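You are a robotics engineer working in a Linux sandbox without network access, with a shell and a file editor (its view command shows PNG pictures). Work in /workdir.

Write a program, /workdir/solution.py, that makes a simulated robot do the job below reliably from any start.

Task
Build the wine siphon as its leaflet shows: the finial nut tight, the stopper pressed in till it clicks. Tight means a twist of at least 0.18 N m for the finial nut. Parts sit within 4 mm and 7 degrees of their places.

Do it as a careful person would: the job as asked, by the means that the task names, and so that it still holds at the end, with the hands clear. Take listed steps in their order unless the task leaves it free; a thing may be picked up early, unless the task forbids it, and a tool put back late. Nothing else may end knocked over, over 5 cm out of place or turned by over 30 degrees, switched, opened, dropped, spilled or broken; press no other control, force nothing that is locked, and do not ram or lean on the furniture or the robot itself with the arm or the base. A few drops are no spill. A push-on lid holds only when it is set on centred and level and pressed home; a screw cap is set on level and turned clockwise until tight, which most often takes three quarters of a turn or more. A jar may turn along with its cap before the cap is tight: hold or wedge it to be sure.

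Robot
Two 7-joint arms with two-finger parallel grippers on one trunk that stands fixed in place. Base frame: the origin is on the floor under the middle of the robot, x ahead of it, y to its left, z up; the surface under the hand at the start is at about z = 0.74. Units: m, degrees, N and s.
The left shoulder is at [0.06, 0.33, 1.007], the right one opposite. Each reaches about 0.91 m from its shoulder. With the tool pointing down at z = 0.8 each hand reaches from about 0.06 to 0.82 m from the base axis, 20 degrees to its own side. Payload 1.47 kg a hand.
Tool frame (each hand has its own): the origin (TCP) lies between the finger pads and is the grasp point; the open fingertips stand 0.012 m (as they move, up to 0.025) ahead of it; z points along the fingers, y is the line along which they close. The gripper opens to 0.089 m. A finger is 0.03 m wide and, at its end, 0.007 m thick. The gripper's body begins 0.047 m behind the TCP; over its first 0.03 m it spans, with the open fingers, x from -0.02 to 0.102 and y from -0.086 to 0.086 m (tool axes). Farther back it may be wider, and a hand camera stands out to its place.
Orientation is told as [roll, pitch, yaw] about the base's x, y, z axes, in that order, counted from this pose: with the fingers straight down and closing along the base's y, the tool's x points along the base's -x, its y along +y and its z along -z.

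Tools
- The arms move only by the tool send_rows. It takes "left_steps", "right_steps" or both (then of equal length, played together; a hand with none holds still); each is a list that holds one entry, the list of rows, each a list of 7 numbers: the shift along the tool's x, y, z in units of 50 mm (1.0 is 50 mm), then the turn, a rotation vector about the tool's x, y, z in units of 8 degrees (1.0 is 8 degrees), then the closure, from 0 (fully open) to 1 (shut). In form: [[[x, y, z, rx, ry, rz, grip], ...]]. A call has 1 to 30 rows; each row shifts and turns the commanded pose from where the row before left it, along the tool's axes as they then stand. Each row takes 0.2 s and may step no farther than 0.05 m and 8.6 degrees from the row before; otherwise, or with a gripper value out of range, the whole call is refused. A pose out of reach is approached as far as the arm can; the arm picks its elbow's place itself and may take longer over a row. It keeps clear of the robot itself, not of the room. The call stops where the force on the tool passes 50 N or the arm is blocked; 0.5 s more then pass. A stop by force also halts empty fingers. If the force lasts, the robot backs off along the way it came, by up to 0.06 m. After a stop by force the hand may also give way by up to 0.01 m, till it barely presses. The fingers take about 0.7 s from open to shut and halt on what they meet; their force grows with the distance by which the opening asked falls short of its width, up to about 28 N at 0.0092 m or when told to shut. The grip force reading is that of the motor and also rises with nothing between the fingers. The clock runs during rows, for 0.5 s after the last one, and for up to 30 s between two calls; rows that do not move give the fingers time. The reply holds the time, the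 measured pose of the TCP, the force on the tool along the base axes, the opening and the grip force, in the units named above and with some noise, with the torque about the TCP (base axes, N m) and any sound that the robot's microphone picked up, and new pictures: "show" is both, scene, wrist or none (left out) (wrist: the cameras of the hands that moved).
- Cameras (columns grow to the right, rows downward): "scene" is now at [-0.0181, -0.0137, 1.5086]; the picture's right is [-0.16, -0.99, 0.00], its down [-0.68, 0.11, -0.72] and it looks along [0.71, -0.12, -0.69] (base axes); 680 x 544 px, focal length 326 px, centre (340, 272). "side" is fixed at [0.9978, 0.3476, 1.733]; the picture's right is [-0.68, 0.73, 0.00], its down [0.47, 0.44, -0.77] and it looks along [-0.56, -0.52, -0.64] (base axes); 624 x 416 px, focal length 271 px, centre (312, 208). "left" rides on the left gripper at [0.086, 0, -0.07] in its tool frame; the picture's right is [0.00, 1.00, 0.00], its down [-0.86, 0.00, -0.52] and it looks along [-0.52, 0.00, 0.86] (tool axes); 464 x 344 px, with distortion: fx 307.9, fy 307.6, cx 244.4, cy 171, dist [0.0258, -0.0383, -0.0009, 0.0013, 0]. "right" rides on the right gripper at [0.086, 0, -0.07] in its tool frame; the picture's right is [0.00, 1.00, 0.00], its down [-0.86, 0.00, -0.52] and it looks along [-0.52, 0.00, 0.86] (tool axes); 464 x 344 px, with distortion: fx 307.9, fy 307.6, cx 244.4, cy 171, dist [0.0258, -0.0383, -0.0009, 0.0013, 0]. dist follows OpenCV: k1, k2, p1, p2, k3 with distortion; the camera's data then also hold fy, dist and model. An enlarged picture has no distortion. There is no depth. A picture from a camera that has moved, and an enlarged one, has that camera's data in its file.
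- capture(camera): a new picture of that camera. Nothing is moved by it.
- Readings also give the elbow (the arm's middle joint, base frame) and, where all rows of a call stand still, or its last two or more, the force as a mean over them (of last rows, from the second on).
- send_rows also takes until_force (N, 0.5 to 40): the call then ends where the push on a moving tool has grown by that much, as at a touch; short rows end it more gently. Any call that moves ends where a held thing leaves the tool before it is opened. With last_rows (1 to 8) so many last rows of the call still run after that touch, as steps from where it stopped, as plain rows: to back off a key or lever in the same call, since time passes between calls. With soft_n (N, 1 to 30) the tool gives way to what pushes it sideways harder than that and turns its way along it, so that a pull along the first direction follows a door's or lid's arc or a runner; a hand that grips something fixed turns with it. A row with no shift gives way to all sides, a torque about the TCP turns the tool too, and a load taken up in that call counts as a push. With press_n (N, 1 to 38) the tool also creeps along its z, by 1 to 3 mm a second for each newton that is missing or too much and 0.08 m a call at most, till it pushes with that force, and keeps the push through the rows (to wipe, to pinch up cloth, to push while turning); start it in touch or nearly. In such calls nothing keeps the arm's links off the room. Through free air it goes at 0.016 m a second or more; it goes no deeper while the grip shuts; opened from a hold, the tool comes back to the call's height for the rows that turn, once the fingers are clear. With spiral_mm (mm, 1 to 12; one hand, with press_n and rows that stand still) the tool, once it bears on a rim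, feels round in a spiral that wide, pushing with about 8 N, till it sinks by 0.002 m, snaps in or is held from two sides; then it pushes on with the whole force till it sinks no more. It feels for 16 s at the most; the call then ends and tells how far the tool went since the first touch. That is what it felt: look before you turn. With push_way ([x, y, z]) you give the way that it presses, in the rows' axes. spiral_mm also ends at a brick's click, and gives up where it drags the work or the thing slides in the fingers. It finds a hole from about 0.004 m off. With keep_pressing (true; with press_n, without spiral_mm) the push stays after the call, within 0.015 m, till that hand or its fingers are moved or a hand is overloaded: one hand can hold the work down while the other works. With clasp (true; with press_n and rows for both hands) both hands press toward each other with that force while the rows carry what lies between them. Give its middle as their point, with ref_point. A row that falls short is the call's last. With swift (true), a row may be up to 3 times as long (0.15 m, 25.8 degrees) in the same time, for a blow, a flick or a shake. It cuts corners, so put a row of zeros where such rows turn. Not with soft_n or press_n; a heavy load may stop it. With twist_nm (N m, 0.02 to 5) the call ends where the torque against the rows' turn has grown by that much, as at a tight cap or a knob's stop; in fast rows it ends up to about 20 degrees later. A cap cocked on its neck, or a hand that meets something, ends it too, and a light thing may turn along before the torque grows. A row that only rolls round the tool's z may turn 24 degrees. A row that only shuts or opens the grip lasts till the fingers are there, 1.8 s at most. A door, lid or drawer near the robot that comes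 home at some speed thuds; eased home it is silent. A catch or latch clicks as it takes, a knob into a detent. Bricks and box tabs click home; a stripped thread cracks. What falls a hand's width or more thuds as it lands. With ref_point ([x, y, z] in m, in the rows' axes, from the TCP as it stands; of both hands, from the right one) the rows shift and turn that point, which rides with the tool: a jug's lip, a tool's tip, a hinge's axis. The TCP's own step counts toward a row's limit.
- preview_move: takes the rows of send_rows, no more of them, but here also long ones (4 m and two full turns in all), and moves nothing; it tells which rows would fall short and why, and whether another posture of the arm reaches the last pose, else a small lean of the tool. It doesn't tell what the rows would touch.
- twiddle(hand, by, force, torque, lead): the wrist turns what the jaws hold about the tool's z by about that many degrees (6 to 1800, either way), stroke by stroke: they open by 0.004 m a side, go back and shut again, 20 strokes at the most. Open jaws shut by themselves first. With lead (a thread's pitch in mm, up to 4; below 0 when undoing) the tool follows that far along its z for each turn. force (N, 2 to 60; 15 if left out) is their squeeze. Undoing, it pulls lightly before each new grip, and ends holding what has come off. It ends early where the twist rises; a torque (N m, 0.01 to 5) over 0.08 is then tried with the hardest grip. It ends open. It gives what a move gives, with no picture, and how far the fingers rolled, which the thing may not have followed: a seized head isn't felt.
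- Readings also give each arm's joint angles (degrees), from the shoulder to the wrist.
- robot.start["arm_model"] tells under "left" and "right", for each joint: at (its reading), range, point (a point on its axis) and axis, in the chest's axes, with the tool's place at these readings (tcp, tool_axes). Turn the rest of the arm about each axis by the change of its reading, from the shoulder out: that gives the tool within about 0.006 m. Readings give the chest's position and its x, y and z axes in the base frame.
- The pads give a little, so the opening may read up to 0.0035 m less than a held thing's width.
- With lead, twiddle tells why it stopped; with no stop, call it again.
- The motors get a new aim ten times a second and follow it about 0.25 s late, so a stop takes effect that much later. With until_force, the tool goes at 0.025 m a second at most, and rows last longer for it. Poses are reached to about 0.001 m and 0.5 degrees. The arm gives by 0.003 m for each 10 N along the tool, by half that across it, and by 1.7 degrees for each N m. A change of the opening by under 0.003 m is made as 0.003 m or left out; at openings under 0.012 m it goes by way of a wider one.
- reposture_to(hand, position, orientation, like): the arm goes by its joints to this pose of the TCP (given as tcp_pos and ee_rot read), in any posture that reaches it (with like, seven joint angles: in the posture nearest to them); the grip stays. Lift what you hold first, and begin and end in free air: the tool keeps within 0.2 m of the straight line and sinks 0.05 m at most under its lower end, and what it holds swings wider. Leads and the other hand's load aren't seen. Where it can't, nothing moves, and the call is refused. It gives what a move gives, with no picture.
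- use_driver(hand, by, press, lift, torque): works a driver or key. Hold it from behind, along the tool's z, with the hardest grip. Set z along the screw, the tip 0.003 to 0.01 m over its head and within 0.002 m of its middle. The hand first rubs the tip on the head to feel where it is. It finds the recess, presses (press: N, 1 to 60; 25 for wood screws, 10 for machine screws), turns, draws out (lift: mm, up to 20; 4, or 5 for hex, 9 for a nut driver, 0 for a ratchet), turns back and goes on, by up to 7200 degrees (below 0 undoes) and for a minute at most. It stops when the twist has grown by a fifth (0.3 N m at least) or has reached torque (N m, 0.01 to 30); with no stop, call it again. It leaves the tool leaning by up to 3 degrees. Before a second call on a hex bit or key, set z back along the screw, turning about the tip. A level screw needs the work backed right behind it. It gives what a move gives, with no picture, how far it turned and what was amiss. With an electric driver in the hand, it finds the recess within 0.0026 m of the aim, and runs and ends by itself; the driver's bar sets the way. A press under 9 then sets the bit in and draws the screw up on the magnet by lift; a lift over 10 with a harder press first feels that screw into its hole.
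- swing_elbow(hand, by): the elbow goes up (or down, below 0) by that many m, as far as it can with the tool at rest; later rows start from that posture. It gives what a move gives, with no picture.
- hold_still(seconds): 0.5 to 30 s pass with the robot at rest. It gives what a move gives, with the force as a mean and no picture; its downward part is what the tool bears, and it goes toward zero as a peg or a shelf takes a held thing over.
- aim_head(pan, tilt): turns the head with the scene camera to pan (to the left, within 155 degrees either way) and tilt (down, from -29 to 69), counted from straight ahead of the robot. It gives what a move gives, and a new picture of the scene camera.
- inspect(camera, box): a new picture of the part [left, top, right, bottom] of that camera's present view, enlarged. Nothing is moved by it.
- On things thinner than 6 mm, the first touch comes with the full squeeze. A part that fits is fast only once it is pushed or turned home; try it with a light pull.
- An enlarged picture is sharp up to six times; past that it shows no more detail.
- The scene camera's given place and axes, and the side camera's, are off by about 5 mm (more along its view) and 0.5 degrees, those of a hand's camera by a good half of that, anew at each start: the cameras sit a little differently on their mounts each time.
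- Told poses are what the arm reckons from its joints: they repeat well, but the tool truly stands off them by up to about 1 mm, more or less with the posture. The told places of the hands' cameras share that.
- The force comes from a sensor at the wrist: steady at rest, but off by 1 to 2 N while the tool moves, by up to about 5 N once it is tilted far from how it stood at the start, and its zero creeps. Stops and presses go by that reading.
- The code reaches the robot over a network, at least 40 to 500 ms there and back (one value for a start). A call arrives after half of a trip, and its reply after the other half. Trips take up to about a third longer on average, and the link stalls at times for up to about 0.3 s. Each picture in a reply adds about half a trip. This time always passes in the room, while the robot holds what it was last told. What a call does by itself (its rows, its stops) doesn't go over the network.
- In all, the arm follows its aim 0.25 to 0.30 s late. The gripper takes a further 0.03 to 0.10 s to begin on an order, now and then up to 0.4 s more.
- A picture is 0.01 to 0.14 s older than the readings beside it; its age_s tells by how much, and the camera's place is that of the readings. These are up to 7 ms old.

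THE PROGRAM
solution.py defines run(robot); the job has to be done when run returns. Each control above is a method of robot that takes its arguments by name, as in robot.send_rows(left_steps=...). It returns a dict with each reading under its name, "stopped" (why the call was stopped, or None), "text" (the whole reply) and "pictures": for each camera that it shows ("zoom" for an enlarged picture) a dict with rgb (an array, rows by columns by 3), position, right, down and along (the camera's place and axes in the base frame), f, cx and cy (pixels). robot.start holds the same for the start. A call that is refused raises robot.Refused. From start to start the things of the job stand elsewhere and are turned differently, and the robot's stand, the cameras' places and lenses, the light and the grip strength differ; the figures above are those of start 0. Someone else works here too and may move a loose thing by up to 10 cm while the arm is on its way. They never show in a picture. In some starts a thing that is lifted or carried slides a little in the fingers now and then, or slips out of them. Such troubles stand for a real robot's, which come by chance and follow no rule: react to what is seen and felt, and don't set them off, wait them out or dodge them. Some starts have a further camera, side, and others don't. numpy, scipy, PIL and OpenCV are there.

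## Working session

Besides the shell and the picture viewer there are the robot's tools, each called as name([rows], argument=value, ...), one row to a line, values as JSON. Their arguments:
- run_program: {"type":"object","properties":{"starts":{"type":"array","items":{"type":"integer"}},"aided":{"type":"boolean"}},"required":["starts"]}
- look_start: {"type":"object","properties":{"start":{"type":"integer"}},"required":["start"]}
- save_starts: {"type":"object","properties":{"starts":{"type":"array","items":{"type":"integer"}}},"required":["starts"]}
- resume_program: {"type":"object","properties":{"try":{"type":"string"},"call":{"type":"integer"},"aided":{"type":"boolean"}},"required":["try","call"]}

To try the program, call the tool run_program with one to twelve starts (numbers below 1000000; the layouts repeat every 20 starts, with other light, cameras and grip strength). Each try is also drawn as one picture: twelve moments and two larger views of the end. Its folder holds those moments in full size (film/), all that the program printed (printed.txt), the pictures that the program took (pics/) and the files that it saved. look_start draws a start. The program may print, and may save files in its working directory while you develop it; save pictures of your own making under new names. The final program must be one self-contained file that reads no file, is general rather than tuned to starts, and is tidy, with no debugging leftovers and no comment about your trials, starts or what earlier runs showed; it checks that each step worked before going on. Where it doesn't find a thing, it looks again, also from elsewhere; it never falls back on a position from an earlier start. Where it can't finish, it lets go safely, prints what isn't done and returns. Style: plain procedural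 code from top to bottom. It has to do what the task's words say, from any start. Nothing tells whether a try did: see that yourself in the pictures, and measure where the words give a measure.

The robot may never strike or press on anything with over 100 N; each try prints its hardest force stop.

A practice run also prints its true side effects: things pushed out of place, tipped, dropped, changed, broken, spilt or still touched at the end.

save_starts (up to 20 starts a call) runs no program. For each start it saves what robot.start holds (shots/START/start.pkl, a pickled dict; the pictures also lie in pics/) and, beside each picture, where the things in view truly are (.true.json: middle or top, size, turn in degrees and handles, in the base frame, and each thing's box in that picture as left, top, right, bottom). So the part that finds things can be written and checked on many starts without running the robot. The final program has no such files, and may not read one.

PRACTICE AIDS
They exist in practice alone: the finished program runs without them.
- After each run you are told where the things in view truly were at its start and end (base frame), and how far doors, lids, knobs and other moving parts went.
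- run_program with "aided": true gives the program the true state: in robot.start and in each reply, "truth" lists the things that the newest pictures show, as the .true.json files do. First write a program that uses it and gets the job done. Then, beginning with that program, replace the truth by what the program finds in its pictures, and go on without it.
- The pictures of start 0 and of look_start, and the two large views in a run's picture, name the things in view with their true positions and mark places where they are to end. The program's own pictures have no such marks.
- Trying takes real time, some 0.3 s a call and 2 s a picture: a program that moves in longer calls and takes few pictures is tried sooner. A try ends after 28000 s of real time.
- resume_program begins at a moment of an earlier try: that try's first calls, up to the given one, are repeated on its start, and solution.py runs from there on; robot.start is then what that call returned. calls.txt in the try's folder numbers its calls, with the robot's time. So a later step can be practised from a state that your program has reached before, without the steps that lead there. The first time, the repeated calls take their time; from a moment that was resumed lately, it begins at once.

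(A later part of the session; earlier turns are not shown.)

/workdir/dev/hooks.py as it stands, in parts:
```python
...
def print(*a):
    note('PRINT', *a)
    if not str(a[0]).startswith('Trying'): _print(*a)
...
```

```bash
cd /workdir/dev; cat src/30_motion.py src/40_plan.py
```

```text
# ---------------------------------------------------------------- moving the arms

def call(control, **arguments):
    try:
        STATE['reply'] = getattr(STATE['robot'], control)(**arguments)
    except STATE['robot'].Refused as refusal:
        raise Trouble(f'{control} was refused: {refusal}') from None
    STATE['heard'] += str(STATE['reply'].get('heard') or '')
    return STATE['reply']


def reading(hand, name):
    return np.array(STATE['reply'][f'{hand}_{name}'])


def measured_pose(hand):
    axes = Rotation.from_euler('xyz', reading(hand, 'ee_rot'), degrees=True).as_matrix()
    return pose(reading(hand, 'tcp_pos'), axes @ np.diag([-1.0, 1.0, -1.0]))


def shoulder(hand):
    return np.array([0.06, 0.33 * SIDE[hand], 1.007])


def bearing(hand, place):
    return heading(np.asarray(place)[:3] - shoulder(hand))


def stance_of(tool, near_yaw):
    """The stance nearest to a tool pose, with its yaw counted on from near_yaw."""
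    yaw = near_yaw + wrap(heading(tool[:3, 1]) - 90 - near_yaw)
    pitch = math.degrees(math.atan2(tool[:3, 2] @ turn(z=yaw)[:, 0], -tool[2, 2]))
    return np.array([*tool[:3, 3], yaw, pitch])


def adopt_measured(hand):
    """Goes on from where the hand is. The last joint tells how far its yaw is wound."""
    tool = measured_pose(hand)
    wound = SIDE[hand] * (reading(hand, 'joint angles')[6] + 160)
    ARMS[hand]['aim'], ARMS[hand]['stance'] = tool, stance_of(tool, bearing(hand, tool[:3, 3]) + wound)


def rows_through(start, stances, grip):
    rows = []
    for stance in stances:
        goal = tool_pose(stance)
        step = np.linalg.inv(start) @ goal
        spin = Rotation.from_matrix(step[:3, :3]).as_rotvec(degrees=True)
        rows.append([*(step[:3, 3] / 0.05).tolist(), *(spin / 8).tolist(), grip])
        start = goal
    return rows


def along_way(way, marks, wanted):
    return np.stack([np.interp(wanted, marks, column) for column in way.T], axis=1)


def follow(hand, way, pace=0.03, **options):
    """Leads the hand through the stances, pace metres a row. Tells why it stopped, if it did."""
    arm = ARMS[hand]
    way = np.vstack([arm['stance'], way])
    legs = np.diff(way, axis=0)
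    lengths = np.maximum(np.linalg.norm(legs[:, :3], axis=1) / pace, np.linalg.norm(legs[:, 3:], axis=1) / 7.5)
    marks = np.concatenate([[0], np.cumsum(lengths + 1e-6)])
    bounds = np.linspace(0, marks[-1], math.ceil(marks[-1] / 26) + 1)
    for begin, end in zip(bounds, bounds[1:]):
        count = math.ceil(end - begin) + 2
        speeds = np.minimum(1, np.minimum(np.arange(1, count + 1), np.arange(count, 0, -1)) / 2.5)
        stances = along_way(way, marks, begin + np.cumsum(speeds) / speeds.sum() * (end - begin))
        rows = rows_through(arm['aim'], [*stances, stances[-1], stances[-1]], arm['grip'])
        stopped = call('send_rows', **{hand + '_steps': [rows]}, **options)['stopped']
        if stopped:
            passed = along_way(way, marks, np.linspace(begin, end, 2000))
            nearest = passed[np.argmin(np.linalg.norm(passed[:, :3] - reading(hand, 'tcp_pos'), axis=1))]
            if "row's line" in stopped:
                arm['stance'], arm['aim'] = nearest, tool_pose(nearest)
            else:
                adopt_measured(hand)
            return stopped
        arm['stance'], arm['aim'] = stances[-1], tool_pose(stances[-1])
    return None


def stance_error(hand, stance):
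    return stance - stance_of(measured_pose(hand), stance[3])


def move(hand, way, pace=0.03):
    """A move through free air that has to arrive."""
    goal = np.atleast_2d(way)[-1]
    for _ in range(2):
        stopped = follow(hand, way, pace)
        if stopped:
            raise Trouble(f'the {hand} hand was stopped: {stopped}')
        error = stance_error(hand, goal)
        if np.linalg.norm(error[:3]) < 0.003 and np.linalg.norm(error[3:]) < 2:
            return
        call('hold_still', seconds=0.5)
        adopt_measured(hand)
        way = goal
    raise Trouble(f'the {hand} hand falls short of {np.round(goal, 3)}')


def set_grip(hand, gap):
    """Opens the fingers to gap, or shuts them with 0. Returns the opening that results."""
    ARMS[hand]['grip'] = float(np.clip(1 - gap / WIDEST, 0, 1))
    call('send_rows', **{hand + '_steps': [[[0, 0, 0, 0, 0, 0, ARMS[hand]['grip']]] * 2]})
    return float(reading(hand, 'finger_gap'))


# ---------------------------------------------------------------- planning

FOREARM = np.array([(along, across, 0.17 * along - 0.06) for along in np.arange(-0.03, 0.28, 0.03)
                    for across in np.arange(-0.12, 0.13, 0.03) if abs(across) < 0.1 + 0.1 * along])


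def wound_by(hand, stance):
    return SIDE[hand] * (stance[3] - bearing(hand, stance))


def strain(hand, stance):
    """0 for a stance well within the arm's range, 1 near its limit."""
    tool = tool_pose(stance)
    back = shoulder(hand) - carry(tool, [0, 0, -0.247])
    along = back @ tool[:3, 2]
    stretch = math.hypot(along, np.linalg.norm(back - along * tool[:3, 2]) - 0.076)
    across = max(-SIDE[hand] * stance[1], SIDE[hand] * back[1] - 0.33)
    return max(0, (stretch - 0.56) / 0.075, (0.25 - math.hypot(*back[:2])) / 0.08, (across - 0.12) / 0.09,
               (abs(wound_by(hand, stance) - 157) - 115) / 25)


def forearm_points(hand, tool):
    """Points under the wrist and under all ways that the forearm may take from there."""
    wrist = carry(tool, [0, 0, -0.247])
    back = shoulder(hand) - wrist
    inward = back - back @ tool[:3, 2] * tool[:3, 2]
    return carry(pose(wrist + 0.076 * inward / np.linalg.norm(inward), turn(z=heading(back))), FOREARM)


def room(hand, stance, maps, points):
    """How far the hand could sink from a stance before its fingers, its body or the forearm came too near something."""
    tool = tool_pose(stance)
    return min(clearance(maps[0], carry(tool, points[0])), clearance(maps[1], carry(tool, points[1])) - 0.006,
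               clearance(maps[2], forearm_points(hand, tool)))


def vantage(hand, stance, rise, tilts=(1,)):
    """A stance over the given one, as high and as nearly upright as the arm's range and the room allow."""
    maps, points = height_map(ARMS[hand]['holds']), hand_points(WIDEST * (1 - ARMS[hand]['grip']))
    for tilt, share in itertools.product(tilts, (1, 0.7, 0.4)):
        above = raised(stance, rise * share) * [1, 1, 1, 1, tilt]
        if strain(hand, above) <= 1 and room(hand, above, maps, points) > 0.005:
            break
    return above


def lacking(hand, stance, maps, points):
    """How far a stance has to be raised for the points and the forearm to pass well over everything."""
    tool = tool_pose(stance)
    return max(0, 0.02 - clearance(maps[2], np.vstack([carry(tool, points), forearm_points(hand, tool)])))


def route(hand, start, goal, maps, points):
    """Stances from start to goal that keep the points over everything and the arm in range, or None."""
    def drawn_in(stance):
        reach = stance[:2] - shoulder(hand)[:2]
        return np.array([*(shoulder(hand)[:2] + reach * 0.45 / np.linalg.norm(reach)), *stance[2:]])

    limit = max(1, strain(hand, start), strain(hand, goal)) + 0.1
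    for corners in ([start, goal], [start, drawn_in(start), drawn_in(goal), goal]):
        way = np.vstack([np.linspace(a, b, math.ceil(max(abs(b - a) / [0.012, 0.012, 0.03, 5, 4])) + 2)
                         for a, b in zip(corners, corners[1:])])
        way[:, 2] += [lacking(hand, stance, maps, points) for stance in way]
        way[:, 2] = np.minimum(np.maximum.accumulate(way[:, 2]), np.maximum.accumulate(way[::-1, 2])[::-1])
        if max(strain(hand, stance) for stance in way) <= limit:
            return np.vstack([way, goal])
    return None


def in_reach(hand, stances):
    """Asks the robot whether the hand can follow these stances from where it is."""
    way = np.vstack([ARMS[hand]['stance'], stances])
    marks = np.cumsum(np.r_[0, np.linalg.norm(np.diff(way, axis=0) / [1, 1, 1, 250, 100], axis=1) + 1e-6])
    rows = rows_through(ARMS[hand]['aim'], along_way(way, marks, np.linspace(0, marks[-1], 31)[1:]), ARMS[hand]['grip'])
    try:
        text = STATE['robot'].preview_move(**{hand + '_steps': [rows]})['text']
    except STATE['robot'].Refused:
        return True
    if 'fall short' in text: note('preview', text[text.index('fall short'):][:200])
    return 'fall short' not in text


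def grip_point(name):
    return np.array([GRIPS[name][0], 0, GRIPS[name][1]]) / 1000


def upright(where):
    return where[2, 2] > 0.7


def on_end(where):
    return abs(where[2, 2]) > 0.7


def leans(where, yaw):
    """How far a part's axis leans along a heading, and how far across it."""
    along, across, up = where[:3, 2] @ turn(z=yaw)
    return math.degrees(math.atan2(along, up)), math.degrees(math.asin(min(1, abs(across))))


def pad_spot(name, *holds):
    """The point of the tool that meets a part's grip point, with the pads' corners clear in each pose and pitch."""
    across, back = np.meshgrid(np.arange(-11, 11.1, 0.5), np.arange(0, 14, 0.25))
    merit = np.minimum(back, 0.35 * (15.5 - abs(across))) + 0.01 * back
    for where, pitch in holds:
        below, lean = GRIPS[name][1] - GRIPS[name][2], math.radians(pitch)
        if name not in DROOPS and not near_seat(name, where):
            below = (carry(where, grip_point(name))[2] - TABLE) * 1000 - 2.5
        merit[15.5 * abs(math.sin(lean)) - across * math.sin(lean) + back * math.cos(lean) > below] = -1
    best = merit.argmax()
    spot = np.array([across.flat[best] / 1000, 0, finger_reach(GRIPS[name][3] / 1000) - back.flat[best] / 1000])
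    return spot if merit.flat[best] > 1 else None


def stance_at(name, where, spot, yaw, pitch):
    return np.array([*(carry(where, grip_point(name)) - tool_pose([0, 0, 0, yaw, pitch])[:3, :3] @ spot), yaw, pitch])


def facing(where):
    """The heading of a standing part's x axis, or of a lying part's bottom."""
    return heading(where[:3, 0] if on_end(where) else -where[:3, 2])


def top_over_pads(name, where, stance):
    lowest = carry(tool_pose(stance), hand_points(GRIPS[name][3] / 1000)[0])[:, 2].min()
    return carry(where, SHAPES[name][1])[..., 2].max() - lowest


def seat_of(name):
    parent, mouth, depth = SEATS[name][:3]
    base = PLACES[parent] if parent == 'foot' or parent in RIDERS['foot'] else seat_of(parent)
    return pose(carry(base, np.array(mouth) / 1000) - [0, 0, depth / 1000],
                turn(z=facing(PLACES['foot']) + SEAT_YAWS.get(name, 0)))


def near_seat(name, where):
    return np.linalg.norm(where[:3, 3] - seat_of(name)[:3, 3]) < 0.015


def slots_of(name):
    return [PLACES['holder'] @ IN_HOLDER[name]] if name in IN_HOLDER else []


def in_slot(name, where):
    return any(abs(slot - where)[:3, 3].max() < 0.005 and tilt_of(where) < 10 for slot in slots_of(name))


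def depth_at(name, goal):
    """How deep a part goes in on its way to goal."""
    return SEATS[name][2] / 1000 if near_seat(name, goal) else 0.052 * in_slot(name, goal)


def tip_stance(point, yaw, pitch):
    """The stance that sets the lowest part of the shut fingertips on a point."""
    tip = tool_pose([0, 0, 0, yaw, pitch])[:3, :3] @ [np.clip(pitch / 500, -0.014, 0.014), 0, finger_reach(0)]
    return np.array([*(point - tip), yaw, pitch])


def rate(hand, stance, maps, points, rise, stroke=0):
    """Winds a stance into the wrist's range and tells how awkward it is, with room to rise and to turn."""
    stance[3] += SIDE[hand] * (wrap(wound_by(hand, stance) - 157) + 157 - wound_by(hand, stance))
    effort = max(strain(hand, stance - [0, 0, 0, stroke, 0]), strain(hand, raised(stance, rise)))
    if effort > 1.13 or room(hand, stance, maps, points) < 0:
        return math.inf, stance
    tight = clearance(maps[2], carry(tool_pose(stance), points[1])) < 0.015
    return effort ** 2 + 2 * (effort > 1) + 0.5 * tight + abs(wound_by(hand, stance) - 60) / 600, stance


def options(name, where, goal, maps):
    """Ways to take a part where it is and to set it at goal, best first: cost, hand, both stances, the pads' spot."""
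    points, screwing = hand_points(GRIPS[name][4] / 1000), name == 'nut' and near_seat(name, goal)
    step = {'arm': 180, 'leaf': 90, 'post': 90}.get(name, 15) if on_end(where) else 180
    rise, found, ends = depth_at(name, goal) + 0.03, [], {}
    for hand, offset, extra in itertools.product(SIDE, range(0, 360, step), (0, 11, -11, 22, -22, 33, -33, 44, -44)):
        along, across = leans(where, facing(where) + offset)
        tipping = 4 * round(wrap(along - leans(goal, facing(goal) + offset)[0]) / 4)
        pitch = extra - tipping / (1 if screwing else 2)
        if across > (20 if name in PERIODS else 8) or max(abs(pitch), abs(pitch + tipping)) > 57 or (screwing and extra):
            continue
        spot = pad_spot(name, (where, pitch), (goal, pitch + tipping))
        if spot is None:
            continue
        first, grasp = rate(hand, stance_at(name, where, spot, facing(where) + offset, pitch), maps, points, 0.07)
        first += abs(pitch) / 30 + across / 20
        first += sum(0.3 + 0.3 * (abs(yaw - grasp[3]) < 40) for tried, yaw in STATE['failed'] if tried == hand)
        for spin in range(0, 360, PERIODS.get(name, 15) if upright(goal) else 360) if first < math.inf else ():
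            key = hand, (offset + spin) % 360, pitch + tipping, *spot
            if key not in ends:
                release = stance_at(name, goal, spot, facing(goal) + offset + spin, pitch + tipping)
                ends[key] = rate(hand, release, maps, points, rise, 100 * screwing)
            second, release = ends[key]
            if second < math.inf:
                found.append((first + second + abs(release[3] - grasp[3]) / 600, hand, grasp, release, spot))
    return sorted(found, key=lambda option: option[0])
```

```bash
cd /workdir/dev; sed -n 1,330p src/50_steps.py
```

```text
# ---------------------------------------------------------------- looking around

def look(hand):
    rows, columns = STATE['robot'].start['pictures'][hand]['rgb'].shape[:2]
    picture = STATE['robot'].inspect(camera=hand, box=[0, 0, columns, rows])['pictures']['zoom']
    tool = measured_pose(hand)
    if ARMS[hand]['holds']:
        PLACES[ARMS[hand]['holds']] = tool @ ARMS[hand]['held']
    return view_of(picture, hand, tool, float(reading(hand, 'finger_gap')))


def lookout(hand, x, y, z):
    side = SIDE[hand]
    return np.array([x, y, z, side * max(0, side * bearing(hand, [x, y, z]) + 25), 0])


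def moving_points(hand):
    """The hand, as it is and as it is told to open, and what it holds, in the tool's frame."""
    arm = ARMS[hand]
    load = [carry(arm['held'], SHAPES[arm['holds']][0][:, 0])] if arm['holds'] else []
    return np.vstack([*hand_points(float(reading(hand, 'finger_gap'))), *hand_points(WIDEST * (1 - arm['grip'])), *load])


def travel(hand, goal):
    """Takes the hand, with what it holds, over everything to a stance."""
    arm = ARMS[hand]
    start = arm['stance']
    if 'foreign' not in STATE or np.all(abs(goal - start) < [0.012, 0.012, 1, 8, 5]):
        high = max(goal[2], start[2])
        way = np.array([raised(start, high - start[2]), raised(goal, high - goal[2]), goal])
    else:
        way = route(hand, start, goal, height_map(arm['holds']), moving_points(hand))
    if way is None:
        raise Trouble(f'the {hand} hand finds no way to {np.round(goal, 3)}')
    if way[0, 2] > start[2] + 0.02:
        move(hand, way[0], pace=0.01 if arm['holds'] else 0.03)
    move(hand, way, pace=0.02 if arm['holds'] else 0.03)


def park(hand):
    """Takes the hand to its own side, high over the table, with the arm in its usual posture."""
    goal = lookout(hand, 0.33, 0.42 * SIDE[hand], TABLE + 0.32)
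    if abs(ARMS[hand]['stance'] - goal).max() < 0.01:
        return
    if 'foreign' not in STATE:
        goal[3] += 360 * round((ARMS[hand]['stance'][3] - goal[3]) / 360)
    travel(hand, goal)
    if abs(reading(hand, 'joint angles') - POSTURE).max() > 35:
        note('reposture', hand, reading(hand, 'joint angles'))
        call('reposture_to', hand=hand, position=goal[:3].tolist(), orientation=[0, 0, wrap(goal[3])], like=POSTURE)
        adopt_measured(hand)


def overview(spots):
    """Pictures of the table from these spots of either hand."""
    views = {hand: [] for hand in SIDE}
    for hand in SIDE:
        ARMS[hand]['grip'] = 0.0
        park(hand)
    for hand, side in SIDE.items():
        for x, y, height in spots:
            travel(hand, lookout(hand, x, y * side, TABLE + height))
            views[hand].append(look(hand))
        park(hand)
        if not PLACES:
            calibrate(hand, views[hand])
    return views['left'] + views['right']


def views_around(place):
    """Three pictures of a place on the table, from different sides."""
    hand, other = ('left', 'right') if place[1] > 0 else ('right', 'left')
    park(other)
    ARMS[hand]['grip'] = 0.0
    maps, points, views = height_map(), moving_points(hand), []
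    for turned in (0, 55, 110):
        stance = lookout(hand, *place, TABLE + 0.25) + [0, 0, 0, SIDE[hand] * turned, 0]
        reach = place - 0.04 * turn(z=stance[3])[:2, 0] - shoulder(hand)[:2]
        stance[:2] = shoulder(hand)[:2] + reach * np.clip(np.linalg.norm(reach), 0.25, 0.62) / np.linalg.norm(reach)
        travel(hand, raised(stance, lacking(hand, stance, maps, points)))
        views.append(look(hand))
    return views


def survey():
    """Finds the foot, the holder and the loose parts, and what else is in the way."""
    views, spare, bare = overview(LOOKOUTS[0]), LOOKOUTS[1:], None
    for name in ('foot', 'holder', 'cork', 'arm', 'cup', 'leaf', 'dish', 'nut'):
        if name == 'holder':
            STATE['wood'] = wood_tint(views)
            bare = bare_wood(views)
            PLACES.update(IN_HOLDER, holder=pose())
            RIDERS['holder'] += IN_HOLDER
        while not find(name, views, bare):
            if not spare:
                raise Trouble(f'the {name} is not to be seen')
            views += overview(spare.pop(0))
            bare = None if bare is None else bare_wood(views)
    for hand in SIDE:
        calibrate_depth(hand, views)
    STATE['foreign'], STATE['free'] = foreign_heights(views, bare)


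def spotted(name, views, places):
    """Searches the views for a thing. A part may also have dropped into its seat, or back into the holder."""
    if name in RIDERS:
        return find(name, views, bare_wood(views), least=0.4)
    seats = [seat_of(name) @ DROOPS.get(name, pose())] if SEATS[name][0] in ('foot', *RIDERS['foot']) else []
    if not find_fallen(name, views, places, slots_of(name) + seats):
        return False
    RIDERS['holder'] += [name] * in_slot(name, PLACES[name])
    return True


def search(name):
    """Finds a lost thing: around its last place, or else around the likeliest one on the whole table."""
    for spots in (None, *LOOKOUTS):
        if spots and not spotted(name, overview(spots), TILES):
            continue
        for _ in range(3):
            place = centre_of(name, PLACES[name])[:2]
            if not spotted(name, views_around(place), [place]):
                break
            if np.linalg.norm(centre_of(name, PLACES[name])[:2] - place) < 0.045:
                return
    raise Trouble(f'the {name} is not to be seen')


def miss(name):
    LOST.add(name)
    raise Trouble(f'the {name} is not where it should be')


def refit(name, views, spread, about=(0, 0, 0), axes=np.eye(3)):
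    """Measures a thing near its recorded place, turning it about a point of its own. Gives its pose and the share."""
    others = [mesh[1] for mesh in scenery(name, *RIDERS.get(name, ()))]
    where, share = fit(views, with_riders(name), PLACES[name], spread, others, pose(carry(PLACES[name], about), axes))
    note('refit', name, round(share, 2), ((carry(where, about) - carry(PLACES[name], about)) * 1000).round(1), Rotation.from_matrix(where[:3, :3] @ PLACES[name][:3, :3].T).as_rotvec(degrees=True).round(1))
    return where, share


def adjust(name, views, spread, about=(0, 0, 0)):
    """Corrects the place of a part that rests in another thing. Tells whether it showed there."""
    where, share = refit(name, views, spread, about)
    if share > SEEN:
        PLACES[name] = where
    return share > SEEN


def confirm(name, views):
    """Updates the place of a thing on the table. It is missed if the last view should show it and doesn't."""
    outline, _ = outline_points(placed(SHAPES[name], PLACES[name]), views[-1]['camera'][:3, 3], 0.003, [])
    if name in RIDERS and in_frame(views[-1], project(views[-1], outline)).mean() < 0.3:
        return
    keyed = name in PERIODS or not on_end(PLACES[name])
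    spread = np.array([3, 3, 0, 0, 0, keyed * 0.25 / abs(SHAPES[name][1]).max()])
    about = grip_point(name) if name in GRIPS else (0, 0, 0)
    where, share = refit(name, views[-1:], spread, about)
    if share < SEEN:
        miss(name)
    if len(views) > 1:
        joint, joint_share = refit(name, views, spread / 2, about)
        where = joint if joint_share > 0.8 * share else where
    record(name, where)


# ---------------------------------------------------------------- taking a part

def settle(hand, stance):
    """Brings the hand exactly to a stance nearby. Gives the offset that its aim needs for that."""
    offset = np.zeros(5)
    for _ in range(4):
        move(hand, stance + offset, pace=0.01)
        error = stance_error(hand, stance)
        if np.linalg.norm(error[:2]) < 0.0005:
            break
        offset += error * [1, 1, 0, 0, 0]
    return offset


def choose(name, goal):
    """The best way to move a part to goal that the arm can follow, with the other hand out of the way."""
    for hand in SIDE:
        if abs(reading(hand, 'joint angles')[2]) > 60:
            park(hand)
    maps = height_map(name)
    points = np.vstack(hand_points(GRIPS[name][4] / 1000))
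    for _, hand, grasp, release, spot in options(name, PLACES[name], goal, maps)[:40]:
        load = carry(np.linalg.inv(tool_pose(grasp)) @ PLACES[name], SHAPES[name][0][:, 0])
        there = route(hand, ARMS[hand]['stance'], grasp, maps, points)
        onward = route(hand, grasp, raised(release, depth_at(name, goal) + 0.015), maps, np.vstack([points, load]))
        if there is not None and onward is not None:
            park('left' if hand == 'right' else 'right')
            if in_reach(hand, np.vstack([there, onward, release])):
                STATE['plan'] = hand, grasp[3]
                note('plan', name, hand, grasp.round(3), release.round(3), (spot * 1000).round(1))
                return hand, grasp, release, spot
    return None


def holding(hand, name):
    return 0.6 < reading(hand, 'finger_gap') * 1000 / GRIPS[name][3] < 1.45


def approach(name, hand, grasp, spot):
    """Looks at a part from above and from close by. Gives the stance that grips it."""
    planned = PLACES[name]
    base = 'holder' if name in RIDERS['holder'] else 'foot' if near_seat(name, planned) else None
    hover = top_over_pads(name, planned, grasp) + 0.012
    ARMS[hand]['grip'] = 1 - GRIPS[name][4] / 1000 / WIDEST
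    stance, views = grasp, []
    for close in (False, True):
        travel(hand, raised(stance, hover) if close else vantage(hand, raised(stance, hover), 0.06, (0, 0.5, 1)))
        views.append(look(hand))
        confirm(base or name, views)
        if base and not adjust(name, views, (0.7, 0.7, 0, 0.3, 0.3, name in PERIODS), grip_point(name)) and close:
            miss(name)
        turned = wrap(facing(PLACES[name]) - facing(planned))
        stance = stance_at(name, PLACES[name], spot, grasp[3] + turned, grasp[4])
        if np.linalg.norm(stance[:2] - grasp[:2]) > 0.012 or abs(turned) > 15:
            miss(name)
    return stance + settle(hand, raised(stance, hover))


def feel(hand, way, pace, limit):
    """A slow move that ends at a touch. Tells whether there was one."""
    stopped = follow(hand, way, pace, until_force=limit)
    if stopped and 'as much as was asked' not in stopped:
        raise Trouble(f'the {hand} hand was stopped: {stopped}')
    return bool(stopped)


def take(name, hand, grasp, spot):
    """Grips a part, and notes how it sits in the fingers."""
    arm = ARMS[hand]
    stance = approach(name, hand, grasp, spot)
    for limit in (4, 5):
        if not feel(hand, raised(stance, -0.0006), 0.004, limit):
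            break
    if stance_error(hand, stance)[2] < -0.0025:
        raise Trouble(f'the hand touched something on its way to the {name}')
    if arm['stance'][2] > stance[2] + 0.0001:
        move(hand, raised(arm['stance'], 0.001))
    gap = set_grip(hand, 0)
    note('gripped', name, gap, (stance_error(hand, stance) * [1000, 1000, 1000, 1, 1]).round(1), reading(hand, 'joint angles').round(), reading(hand, 'elbow').round(2))
    if abs(gap * 1000 - GRIPS[name][3]) > 4:
        raise Trouble(f'the fingers closed to {gap * 1000:.0f} mm on the {name}')
    # The pads centre the part, turn its axis into their plane and lie flat on its faces.
    axes = tool_pose(stance)[:3, :3].T @ PLACES[name][:3, :3]
    across = turn(z=heading(axes[1]) - wrap(heading(axes[1]), 90) * (name in PERIODS))[:, 0]
    held = pose(axes=axes @ Rotation.align_vectors([axes[1]], [across])[0].as_matrix())
    middle = carry(np.linalg.inv(measured_pose(hand)) @ PLACES[name], grip_point(name))
    held[:3, 3] = middle * [1, 0, 1] - carry(held, grip_point(name))
    arm.update(holds=name, held=held, taken=held, origin=(stance, PLACES[name]))
    unlist(name)


def measure_held(hand, view):
    """Updates how the part sits in the fingers, where it may have slid."""
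    arm = ARMS[hand]
    name = arm['holds']
    if not holding(hand, name):
        raise Trouble(f'the {name} has left the fingers')
    PLACES[name] = view['tool'] @ arm['taken']
    where, share = refit(name, [view], (0.4, 0.3, 0.4, 0.5, 1, 0.5), grip_point(name), view['tool'][:3, :3])
    for spread in ((2, 0.5, 4, 1.5, 7, 1.5), (3, 0.5, 8, 1.5, 16, 1.5)):
        if share < 0.75:
            slid, slid_share = refit(name, [view], spread, grip_point(name), view['tool'][:3, :3])
            if slid_share > share + 0.1: note('SLID', name)
            if slid_share > share + 0.1:
                where, share, arm['taken'] = slid, slid_share, np.linalg.inv(view['tool']) @ slid
    if share < 0.25:
        raise Trouble(f'the {name} does not show in the fingers')
    PLACES[name], arm['held'] = where, np.linalg.inv(view['tool']) @ where


# ---------------------------------------------------------------- setting a part down

def aligned(hand, near, goal):
    """The stance near a planned one that puts what the hand holds at goal."""
    name, held = ARMS[hand]['holds'], ARMS[hand]['held']
    stance = np.array([0, 0, 0, near[3], wrap(leans(tool_pose(np.zeros(5)) @ held, 0)[0] - leans(goal, near[3])[0])])
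    if name in PERIODS and upright(goal):
        stance[3] += wrap(facing(goal) - facing(tool_pose(stance) @ held), PERIODS[name])
    stance[:3] = goal[:3, 3] - (tool_pose(stance) @ held)[:3, 3]
    return stance


def lower(hand, stance, depth, slack, push):
    """Lowers the hand by feel from just over a mouth, giving way sideways. Tells how far it stays above the stance."""
    aim = raised(stance + settle(hand, raised(stance, max(depth, slack) + 0.004)), -0.006)
    calm = reading(hand, 'wrist_force')
    for limit in (3, 3.5, (3.5 + push) / 2, max(push, 3.5)):
        touched = feel(hand, [[*aim[:2], *ARMS[hand]['stance'][2:]], aim], 0.002, limit)
        short, force = -stance_error(hand, stance)[2], reading(hand, 'wrist_force') - calm
        note('lower', limit, touched, round(short * 1000, 1), force.round(1))
        if not touched or short < slack / 2 or (short > depth - 0.001 and limit > 3):
            break
        aim[:2] += np.clip(force[:2] * 0.0005, -0.001, 0.001)
    return short


def line_up(hand, name, release):
    """Carries the held part over its seat and measures both. Gives the stance that seats it."""
    parent, mouth, depth = SEATS[name][:3]
    views = []
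    for close in (False, True):
        stance = raised(aligned(hand, release, seat_of(name)), depth / 1000 + 0.011)
        travel(hand, stance if close else vantage(hand, stance, 0.04))
        views.append(look(hand))
        measure_held(hand, views[-1])
        confirm('foot', views)
        if parent != 'foot':
            adjust(parent, views, (1, 1, 0, 0.3, 0.3, parent in PERIODS), np.array(mouth) / 1000)
    stance = aligned(hand, release, seat_of(name))
    if name == 'nut' and (abs(stance[4]) > 3.5 or np.linalg.norm(stance[:2] - seat_of(name)[:2, 3]) > 0.0025):
        raise Trouble('the nut has slid off the middle of the fingers')
    return stance


def insert(hand, name, release):
    """Lowers the held part into its seat. Where it lands on the rim, it is measured anew and tried all around."""
    depth, slack, push = np.array(SEATS[name][2:]) / [1000, 1000, 1]
    for radius, count in ((0, 1), (0, 1), (0.0014, 5), (0.0026, 7)):
        stance = line_up(hand, name, release)
        for angle in np.arange(count) * 2 * math.pi / count:
            note('insert', name)
            short = lower(hand, stance + [radius * math.cos(angle), radius * math.sin(angle), 0, 0, 0], depth, slack, push)
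            if -0.005 < short < slack:
                return
```

```bash
cd /workdir/dev; sed -n 331,640p src/50_steps.py; cat build.py
```

```text
            move(hand, raised(ARMS[hand]['stance'], max(depth - short, 0) + 0.005), pace=0.005)
    raise Trouble(f'the {name} does not go into its place')


def centre(hand, name):
    """Shifts the held part within the play of its seat, so that the stack stays over the dish."""
    view = look(hand)
    measure_held(hand, view)
    adjust('foot', [view], (1, 1, 0, 0, 0, 0.1))
    off = seat_of('dish')[:2, 3] - carry(PLACES[name], grip_point(name))[:2]
    shift = off * min(0.8, PLAY[name] / (np.linalg.norm(off) + 1e-9))
    note('centre', name, (off * 1000).round(1))
    if np.linalg.norm(shift) > 0.0005:
        settle(hand, stance_of(view['tool'], ARMS[hand]['stance'][3]) + [*shift, 0.0004, 0, 0])


def let_go(hand):
    """Opens the fingers a little and lifts them straight up, clear of what they held."""
    arm = ARMS[hand]
    name, arm['holds'] = arm['holds'], None
    PLACES[name] = measured_pose(hand) @ arm['held']
    set_grip(hand, GRIPS[name][4] / 1000)
    move(hand, raised(arm['stance'], top_over_pads(name, PLACES[name], arm['stance']) + 0.03), pace=0.01)


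def set_down(hand, release, goal):
    """Sets what the hand holds on the table or into the holder."""
    name = ARMS[hand]['holds']
    travel(hand, raised(aligned(hand, release, goal), depth_at(name, goal) + 0.025))
    measure_held(hand, look(hand))
    lower(hand, aligned(hand, release, goal), depth_at(name, goal), 0.005, 5)
    let_go(hand)
    PLACES[name] = goal
    RIDERS['holder'] += [name] * in_slot(name, goal)


def free_places(name, rest):
    """Poses for a part on bare table, the best first: roomy, near the part and away from the foot."""
    clear = STATE['free'] & (height_map(name)[0] <= 0)
    margins = cv2.distanceTransform(clear.astype(np.uint8), cv2.DIST_L2, 5) * CELL
    from_part, from_foot = (np.linalg.norm(CELLS - PLACES[thing][:2, 3], axis=2) for thing in (name, 'foot'))
    merit = 4 * np.minimum(margins, 0.09) + 2 * np.minimum(from_foot, 0.24) - from_part - CELLS[..., 0]
    merit[margins < 0.03] = -math.inf
    for _ in range(8):
        spot = CELLS[np.unravel_index(merit.argmax(), GRID)]
        merit[np.linalg.norm(CELLS - spot, axis=2) < 0.06] = -math.inf
        for yaw in range(0, 360, 30) if name in PERIODS or not upright(rest) else [0]:
            where = pose([*spot, TABLE], turn(z=yaw)) @ rest
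            if margins[cells_under(carry(where, SHAPES[name][0][:, 0]))].min() > 0.018:
                yield where


def drag(name):
    """Slides a part that no hand can take towards bare table, under the shut fingertips."""
    maps, points, corners = height_map(name), hand_points(0), carry(PLACES[name], SHAPES[name][0][:, 0])
    crowding = cv2.GaussianBlur(np.clip(maps[0] + 0.03 * ~STATE['free'], 0, 0.06), (0, 0), 12)
    crowding += 0.1 * (maps[0] > corners[:, 2].min() - TABLE + 0.005)
    way = min((0.045 * turn(z=yaw)[:, 0] for yaw in range(0, 360, 15)),
              key=lambda way: sum(crowding[cells_under(corners + way * share)].mean() for share in (0.2, 0.5, 1)))
    tops, found = np.unique(corners[corners[:, 2] > corners[:, 2].max() - 0.003].round(3), axis=0), []
    for hand, top, yaw, pitch in itertools.product(SIDE, tops[::len(tops) // 8 + 1], range(0, 360, 20), (0, 40, -40)):
        cost, stance = rate(hand, tip_stance(top, yaw, pitch), maps, points, 0.05)
        if cost < math.inf:
            cost += abs(pitch) / 30 + 10 * np.linalg.norm(top - centre_of(name, PLACES[name]) - 0.3 * way)
            found.append((cost + rate(hand, stance + [*way, 0, 0], maps, points, 0.05)[0], hand, stance))
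    cost, hand, stance = min(found, key=lambda option: option[0], default=(math.inf, None, None))
    if cost == math.inf or name in RIDERS['holder'] or corners[:, 2].min() > TABLE + 0.022:
        raise Trouble(f'no hand can take the {name}')
    STATE['plan'] = hand, stance[3]
    note('drag', name, hand, stance.round(3), way.round(3))
    park('left' if hand == 'right' else 'right')
    ARMS[hand]['grip'] = 1.0
    travel(hand, raised(stance, 0.02))
    LOST.add(name)
    if feel(hand, raised(stance, -0.008), 0.0015, 3):
        start = raised(stance_of(measured_pose(hand), stance[3]), -0.0012)
        feel(hand, [start, start + [*way, 0, 0]], 0.003, 12)
    move(hand, raised(ARMS[hand]['stance'], 0.03), pace=0.01)


def stopovers(name):
    """Poses from which a part can go on to its seat, the best first: standing, or else lying."""
    maps = height_map(name)
    yield from slots_of(name) * (name in TOPPLING and name not in RIDERS['holder'])
    for tilt in RESTS[name][name in TOPPLING:2]:
        ranked = []
        for rank, goal in enumerate(free_places(name, resting(name, turn(y=tilt)))):
            after = seat_of(name) if tilt == 0 else slots_of(name)[0] if name in TOPPLING else pose([*goal[:2, 3], TABLE])
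            ranked += [(option[0] + 0.005 * rank, rank, goal) for option in options(name, goal, after, maps)[:1]]
        yield from (goal for _, _, goal in sorted(ranked)[:30])


def relay(name):
    """Moves a part that cannot go straight to its seat."""
    for goal in stopovers(name):
        plan = choose(name, goal)
        if plan:
            hand, grasp, release, spot = plan
            take(name, hand, grasp, spot)
            set_down(hand, release, goal)
            travel(hand, vantage(hand, ARMS[hand]['stance'], 0.02, (0, 0.5, 1)))
            confirm('holder' if name in RIDERS['holder'] else name, [look(hand)])
            return
    drag(name)


# ---------------------------------------------------------------- making parts fast

def screw(hand):
    """Turns the nut that the hand holds on the stud until it is tight."""
    arm = ARMS[hand]
    start, rolled = np.array([*PLACES['nut'][:2, 3], *arm['stance'][2:4], 0]), 0
    for _ in range(8):
        reply = call('twiddle', hand=hand, by=540, lead=1.0, torque=0.26)
        stopped, rolled = reply['stopped'] or '', rolled + reply['fingers rolled']
        STATE['turns'] += reply['fingers rolled'] / 360
        if 'torque asked for' in stopped and STATE['turns'] < 3:
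            call('twiddle', hand=hand, by=-360 * (STATE['turns'] + 1), lead=-1.0)
            stopped = 'it jams, with nothing to clamp yet'
        arm['grip'] = 1.0 if holding(hand, 'nut') else 1 - float(reading(hand, 'finger_gap')) / WIDEST
        adopt_measured(hand)
        note('twiddle', rolled, stopped, ((arm['stance'] - start) * [1000, 1000, 1000, 1, 1]).round(1))
        if 'nothing' in stopped:
            raise Trouble(f'the nut does not run on its thread: {stopped}')
        if 'torque asked for' in stopped:
            arm['held'] = np.linalg.inv(measured_pose(hand)) @ pose([0, 0, -THREAD]) @ seat_of('nut')
            return True
        move(hand, raised(start, -min(rolled / 360000, THREAD)), pace=0.002)
    return False


def clicked():
    return 'snap' in STATE['heard'] or 'click' in STATE['heard']


def press(hand):
    """Pushes straight down in small steps until the stopper clicks, and takes the push off again."""
    calm, start = reading(hand, 'wrist_force'), stance_of(measured_pose(hand), ARMS[hand]['stance'][3])
    for _ in range(30):
        drift = stance_error(hand, start)
        if clicked() or reading(hand, 'wrist_force')[2] - calm[2] > 33 or drift[2] > 0.005:
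            break
        if follow(hand, raised(ARMS[hand]['stance'], -0.0013) + drift * [0.7, 0.7, 0, 0, 0], pace=0.0015):
            break
    note('press', (reading(hand, 'wrist_force') - calm).round(1), (stance_error(hand, start) * [1000, 1000, 1000, 1, 1]).round(1), clicked())
    move(hand, stance_of(measured_pose(hand), start[3]), pace=0.002)
    return clicked()


def press_with_tips(hand):
    """Presses the stopper home with the shut fingertips."""
    set_grip(hand, 0)
    lower(hand, tip_stance(carry(PLACES['stopper'], [0, 0, 0.025]), *ARMS[hand]['stance'][3:]), 0, 0.005, 3)
    press(hand)
    move(hand, raised(ARMS[hand]['stance'], 0.04), pace=0.01)
    set_grip(hand, GRIPS['stopper'][4] / 1000)
    return clicked()


# ---------------------------------------------------------------- the steps of the leaflet

def in_seat(name):
    where, seat = PLACES[name], seat_of(name)
    off = (where[:3, 3] - seat[:3, 3]) * 1000
    return (np.linalg.norm(off[:2]) < 3.6 and -10 < off[2] < SEATS[name][3] + 1
            and tilt_of(where) < MAY_LEAN.get(name, 4.5)
            and abs(wrap(facing(where) - facing(seat), PERIODS.get(name, 1))) < 6)


def shows_at_seat(name, hand, sunk=0.0):
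    """Measures a part that should rest in its seat, from a second side if it seems not to. Tells whether it shows."""
    expected = pose([0, 0, -sunk]) @ seat_of(name) @ DROOPS.get(name, pose())
    keyed, loose = 3 * (name in PERIODS), 2 * (name in DROOPS)
    views = [look(hand)]
    while True:
        PLACES[name] = expected
        near, share = refit(name, views, (1, 1, 0.2 + loose / 3, 0.7 + loose, 0.7 + loose, keyed))
        far, far_share = refit(name, views, (2, 2, 5, 5, 5, keyed))
        PLACES[name] = far if far_share > share + 0.06 else near
        note('sits', name, round(max(share, far_share), 2), ((PLACES[name] - expected)[:3, 3] * 1000).round(1), round(angle_between(PLACES[name][:3, 2], [0, 0, 1]), 1), in_seat(name))
        if in_seat(name) and share > 0.48:
            PLACES[name] = near
            return True
        if len(views) > 1:
            return max(share, far_share) > 0.45
        sides = [raised(ARMS[hand]['stance'], 0.02) + [0, 0, 0, by, 0] for by in (40, -40, 20, -20)]
        travel(hand, min(sides, key=lambda stance: max(0.7, strain(hand, stance))))
        views.append(look(hand))


def clear_hand(hand):
    """Puts back what the hand still holds. An empty hand is lifted clear, and what has left it counts as lost."""
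    arm = ARMS[hand]
    name = arm['holds']
    if name and holding(hand, name):
        set_down(hand, *arm['origin'])
        return
    if name:
        PLACES[name], arm['holds'] = measured_pose(hand) @ arm['held'], None
        LOST.add(name)
    if reading(hand, 'finger_gap') > 0.004:
        set_grip(hand, min(WIDEST, reading(hand, 'finger_gap') + 0.015))
    follow(hand, vantage(hand, arm['stance'], 0.06), pace=0.01)
    adopt_measured(hand)
    if name and np.linalg.norm(arm['stance'][:2] - seat_of(name)[:2, 3]) < 0.03:
        set_grip(hand, WIDEST)
        if shows_at_seat(name, hand):
            LOST.remove(name)


def stand_up(name):
    """One try at standing a lying part on the table. Tells whether it stands."""
    if not upright(PLACES[name]):
        relay(name)
    return upright(PLACES[name])


def add_part(name):
    """One try at a step of the leaflet. Tells whether the part is fast in its place afterwards."""
    if in_seat(name) and name not in ('nut', 'stopper'):
        return True
    plan = choose(name, seat_of(name))
    if not plan:
        relay(name)
        return False
    hand, grasp, release, spot = plan
    take(name, hand, grasp, spot)
    if not in_seat(name):
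        insert(hand, name, release)
        PLACES[name] = measured_pose(hand) @ ARMS[hand]['held']
        STATE.update(turns=0, heard='')
    fast = screw(hand) if name == 'nut' else press(hand) if name == 'stopper' else True
    if name in PLAY:
        centre(hand, name)
    let_go(hand)
    if not shows_at_seat(name, hand, THREAD * (name == 'nut' and fast)):
        miss(name)
    if name == 'stopper' and in_seat(name) and not fast:
        fast = press_with_tips(hand) and shows_at_seat(name, hand)
    return fast and in_seat(name)


def persist(step, name):
    """Tries a step until it has worked, clearing the hand after each mishap. Tells whether it has."""
    STATE['failed'], mishap = [], False
    for _ in range(12):
        try:
            if mishap:
                clear_hand(STATE['plan'][0])
                STATE['failed'] += [] if LOST else [STATE['plan']]
            mishap = False
            for thing in sorted(LOST):
                search(thing)
                LOST.remove(thing)
            if step(name):
                return True
        except Trouble as trouble:
            print(f'Trying again, as {trouble}.')
            note('TROUBLE', name, trouble)
            mishap = True
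    return False


def build():
    survey()
    persist(stand_up, 'nut')
    for name in SEATS:
        if not persist(add_part, name):
            raise Trouble(f'the {name} could not be set in its place')
        RIDERS['foot'].append(name)
        if name == 'nut':
            PLACES.update({part: seat_of(part) for part in DROOPS})


def run(robot):
    STATE.update(robot=robot, reply=robot.start, plan=('right', 0), heard='', turns=0)
    for hand in SIDE:
        ARMS[hand] = dict(grip=0.0, mount=pose(), holds=None)
        adopt_measured(hand)
    try:
        build()
    except Trouble as trouble:
        print(f'Giving up, as {trouble}.')
    for hand in sorted(SIDE, key=lambda hand: hand != STATE['plan'][0]):
        for _ in range(3):
            try:
                if ARMS[hand]['holds']:
                    clear_hand(hand)
                park(hand)
                break
            except Trouble as trouble:
                print(f'While clearing the {hand} hand, {trouble}.')
    missing = [name for name in SEATS if name not in RIDERS['foot']]
    print('Not done: ' + ', '.join(missing) + '.' if missing else 'The siphon is built.')
import glob,sys,re
src='\n\n'.join(open(f).read().strip('\n')+'\n' for f in sorted(glob.glob('/workdir/dev/src/*.py')))
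if 'final' in sys.argv:
    src=re.sub(r"^ *(if [^\n]*: )?note\([^\n]*\n",'',src,flags=re.M)
else: src+=''.join(open(f'/workdir/dev/{f}.py').read() for f in ['hooks']+sys.argv[1:])
compile(src,'s','exec'); open('/workdir/solution.py','w').write(src); print(len(src.splitlines()),'lines')
```

```bash
cd /workdir/dev; cp -r src keep/src_021; python3 build.py final; grep -n "note(" ../solution.py | head; python3 -c "
import ast,sys
src=open('/workdir/solution.py').read()
t=ast.parse(src)
print(len(src))
"; cat hooks.py; cat inject.py sched.py
```

```text
1676 lines
80646


# ================================================================ development hooks
import time as _time, traceback as _tb, pickle as _pk
np.set_printoptions(suppress=True, linewidth=250)
_LOG = open('log.txt', 'w'); _N = dict(look=0, t0=_time.time())
_NAMES={'copper drip dish':'dish','stoneware tasting cup':'cup','square iron post':'post','ring arm':'arm','iron vine leaf':'leaf','cork ring':'cork','siphon flask':'flask','ice tube':'tube','finial nut':'nut','tube stopper':'stopper','parts holder':'holder','siphon foot':'foot'}
_TRUTH = {}; _T = {}
def _mid(name, where):
    v = SHAPES[name][1].reshape(-1, 3); return carry(where, (v.min(0) + v.max(0)) / 2)
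def note(*a):
    _LOG.write(f"{STATE['reply']['time']:6.1f} L{_N['look']} " + ' '.join(map(str, a)) + '\n'); _LOG.flush()
    if a[0] == 'TROUBLE':
        _N['tr'] = _N.get('tr', 0) + 1
        if _N['tr'] > 16: raise RuntimeError('too many troubles')
def _take_truth(r):
    for t in r.get('truth') or []:
        if t['name'] in _NAMES: _TRUTH[_NAMES[t['name']]] = t
class _Robot:
    def __init__(self, robot): self._r = robot; self.start = robot.start; self.Refused = robot.Refused
    def __getattr__(self, k):
        def f(**kw):
            if STATE['reply']['time'] > 2800: raise RuntimeError('too long')
            t0 = _time.time(); r = getattr(self._r, k)(**kw); _take_truth(r); _T[k] = _T.get(k, 0) + _time.time() - t0
            if r.get('stopped') and 'as much as was asked' not in r['stopped']: note('STOP', k, r['stopped'])
            if r.get('heard'): note('HEARD', r['heard'])
            for key in r:
                if 'out of reach' in key: note('REACH', key)
            return r
        return f
_look, _refit, _run = look, refit, run
_print = print
def print(*a):
    note('PRINT', *a)
    if not str(a[0]).startswith('Trying'): _print(*a)
def look(hand):
    v = _look(hand); _N['look'] += 1; v['n'] = _N['look']; v['draw'] = cv2.resize(v['rgb'], None, fx=1.5, fy=1.5, interpolation=cv2.INTER_CUBIC)
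    cv2.putText(v['draw'], f"L{v['n']} {hand[0]}", (4, 22), 0, 0.7, (255, 255, 0), 2); cv2.imwrite(f"v{v['n']:03d}.jpg", v['draw'][..., ::-1])
    _pk.dump(dict(view={k: v[k] for k in ('camera', 'f', 'centre', 'rgb', 'tool', 'fingers')}, places=dict(PLACES), riders={k: list(x) for k, x in RIDERS.items()}, truth=dict(_TRUTH), hand=hand, holds=ARMS[hand]['holds'], gap=float(reading(hand, 'finger_gap'))), open(f"v{v['n']:03d}.pkl", 'wb'))
    return v
def refit(name, views, *a, **k):
    where, share = _refit(name, views, *a, **k); v = views[-1]
    if name in _TRUTH and STATE['robot'].start.get('truth'): note('      true err', name, ((_mid(name, where) - _TRUTH[name]['centre']) * 1000).round(1), 'tilt', round(angle_between(where[:3, 2], [0, 0, 1]), 1), _TRUTH[name]['tilt'])
    try:
        px, n, _ = expected_edges(v, placed(SHAPES[name], where), pose(where[:3, 3]), [m[1] for m in scenery(name)], True)
        m, s, _ = edge_misses(v, px, n, 2)
        for p, mm, ss in zip(px, m, s):
            x, y = np.round((p + 0.5) * 1.5 - 0.5).astype(int); cv2.circle(v['draw'], (int(x), int(y)), 1, (0, 255, 0) if abs(mm) < 1 and ss > 3 else (255, 0, 255), -1)
        cv2.imwrite(f"v{v['n']:03d}.jpg", v['draw'][..., ::-1])
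    except Exception: pass
    return where, share
def run(robot):
    try: _run(_Robot(robot))
    except Exception: note(_tb.format_exc()); print('CRASH', _tb.format_exc()[-80:])
    note('END real', round(_time.time() - _N['t0']), {k: round(v) for k, v in _T.items()}, 'cpu', round(_time.process_time()))
_survey = survey
def survey():
    _survey(); _pk.dump((dict(PLACES), STATE['foreign'], STATE['free'], STATE['wood']), open('world2.pkl', 'wb'))


# ================================================================ emulated drops
_rng = np.random.default_rng(); _DROP = {}
_move = move
def move(hand, way, pace=0.03):
    arm = ARMS[hand]; name = arm['holds']
    if name and _DROP.get(name):
        mode = _DROP[name][0]; way = np.vstack([arm['stance'], np.atleast_2d(way)]); z0 = arm['origin'][0][2]
        if mode == 'lift':
            h = _rng.uniform(0.03, 0.075); way = np.array([raised(arm['stance'], max(0.002, z0 + h - arm['stance'][2]))])
        elif np.linalg.norm(way[-1, :2] - way[0, :2]) > 0.03:
            way = way[1:max(3, int(len(way) * _rng.uniform(0.2, 0.9)))]
        else:
            return _move(hand, way[1:], pace)
        _DROP[name].pop(0); _move(hand, way, pace)
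        g = 1 - min(WIDEST, GRIPS[name][3] / 1000 + 0.006) / WIDEST; j = _rng.normal(size=6) * [0.06, 0.06, 0, 0.25, 0.25, 0.25]; j[2] = -0.1
        j = np.clip(j, -0.5, 0.5)
        call('send_rows', **{hand + '_steps': [[[*j.tolist(), 1.0], [*j.tolist(), g], [*(-j * [1, 1, -1, 1, 1, 1]).tolist(), g], [*(-j * [1, 1, -1, 1, 1, 1]).tolist(), g]]]})
        adopt_measured(hand); _move(hand, raised(arm['stance'], 0.02)); set_grip(hand, 0)
        note('INJECT', name, mode, round(arm['stance'][2] - z0 - 0.04, 3))
        raise Trouble('an emulated slip')
    return _move(hand, way, pace)
_POOL = [('cup', 'lift'), ('post', 'lift'), ('nut', 'lift'), ('leaf', 'carry'), ('cork', 'carry'), ('dish', 'carry'), ('arm', 'carry'), ('flask', 'lift'), ('tube', 'lift'), ('stopper', 'lift'), ('flask', 'carry'), ('post', 'carry')]
_w = np.array([3, 3, 2, 2, 1.5, 1, 1, 1.5, 3, 4, 1, 0.5])
for _k in _rng.choice(len(_POOL), 4, replace=False, p=_w / _w.sum()): _DROP[_POOL[_k][0]] = [_POOL[_k][1]]
```

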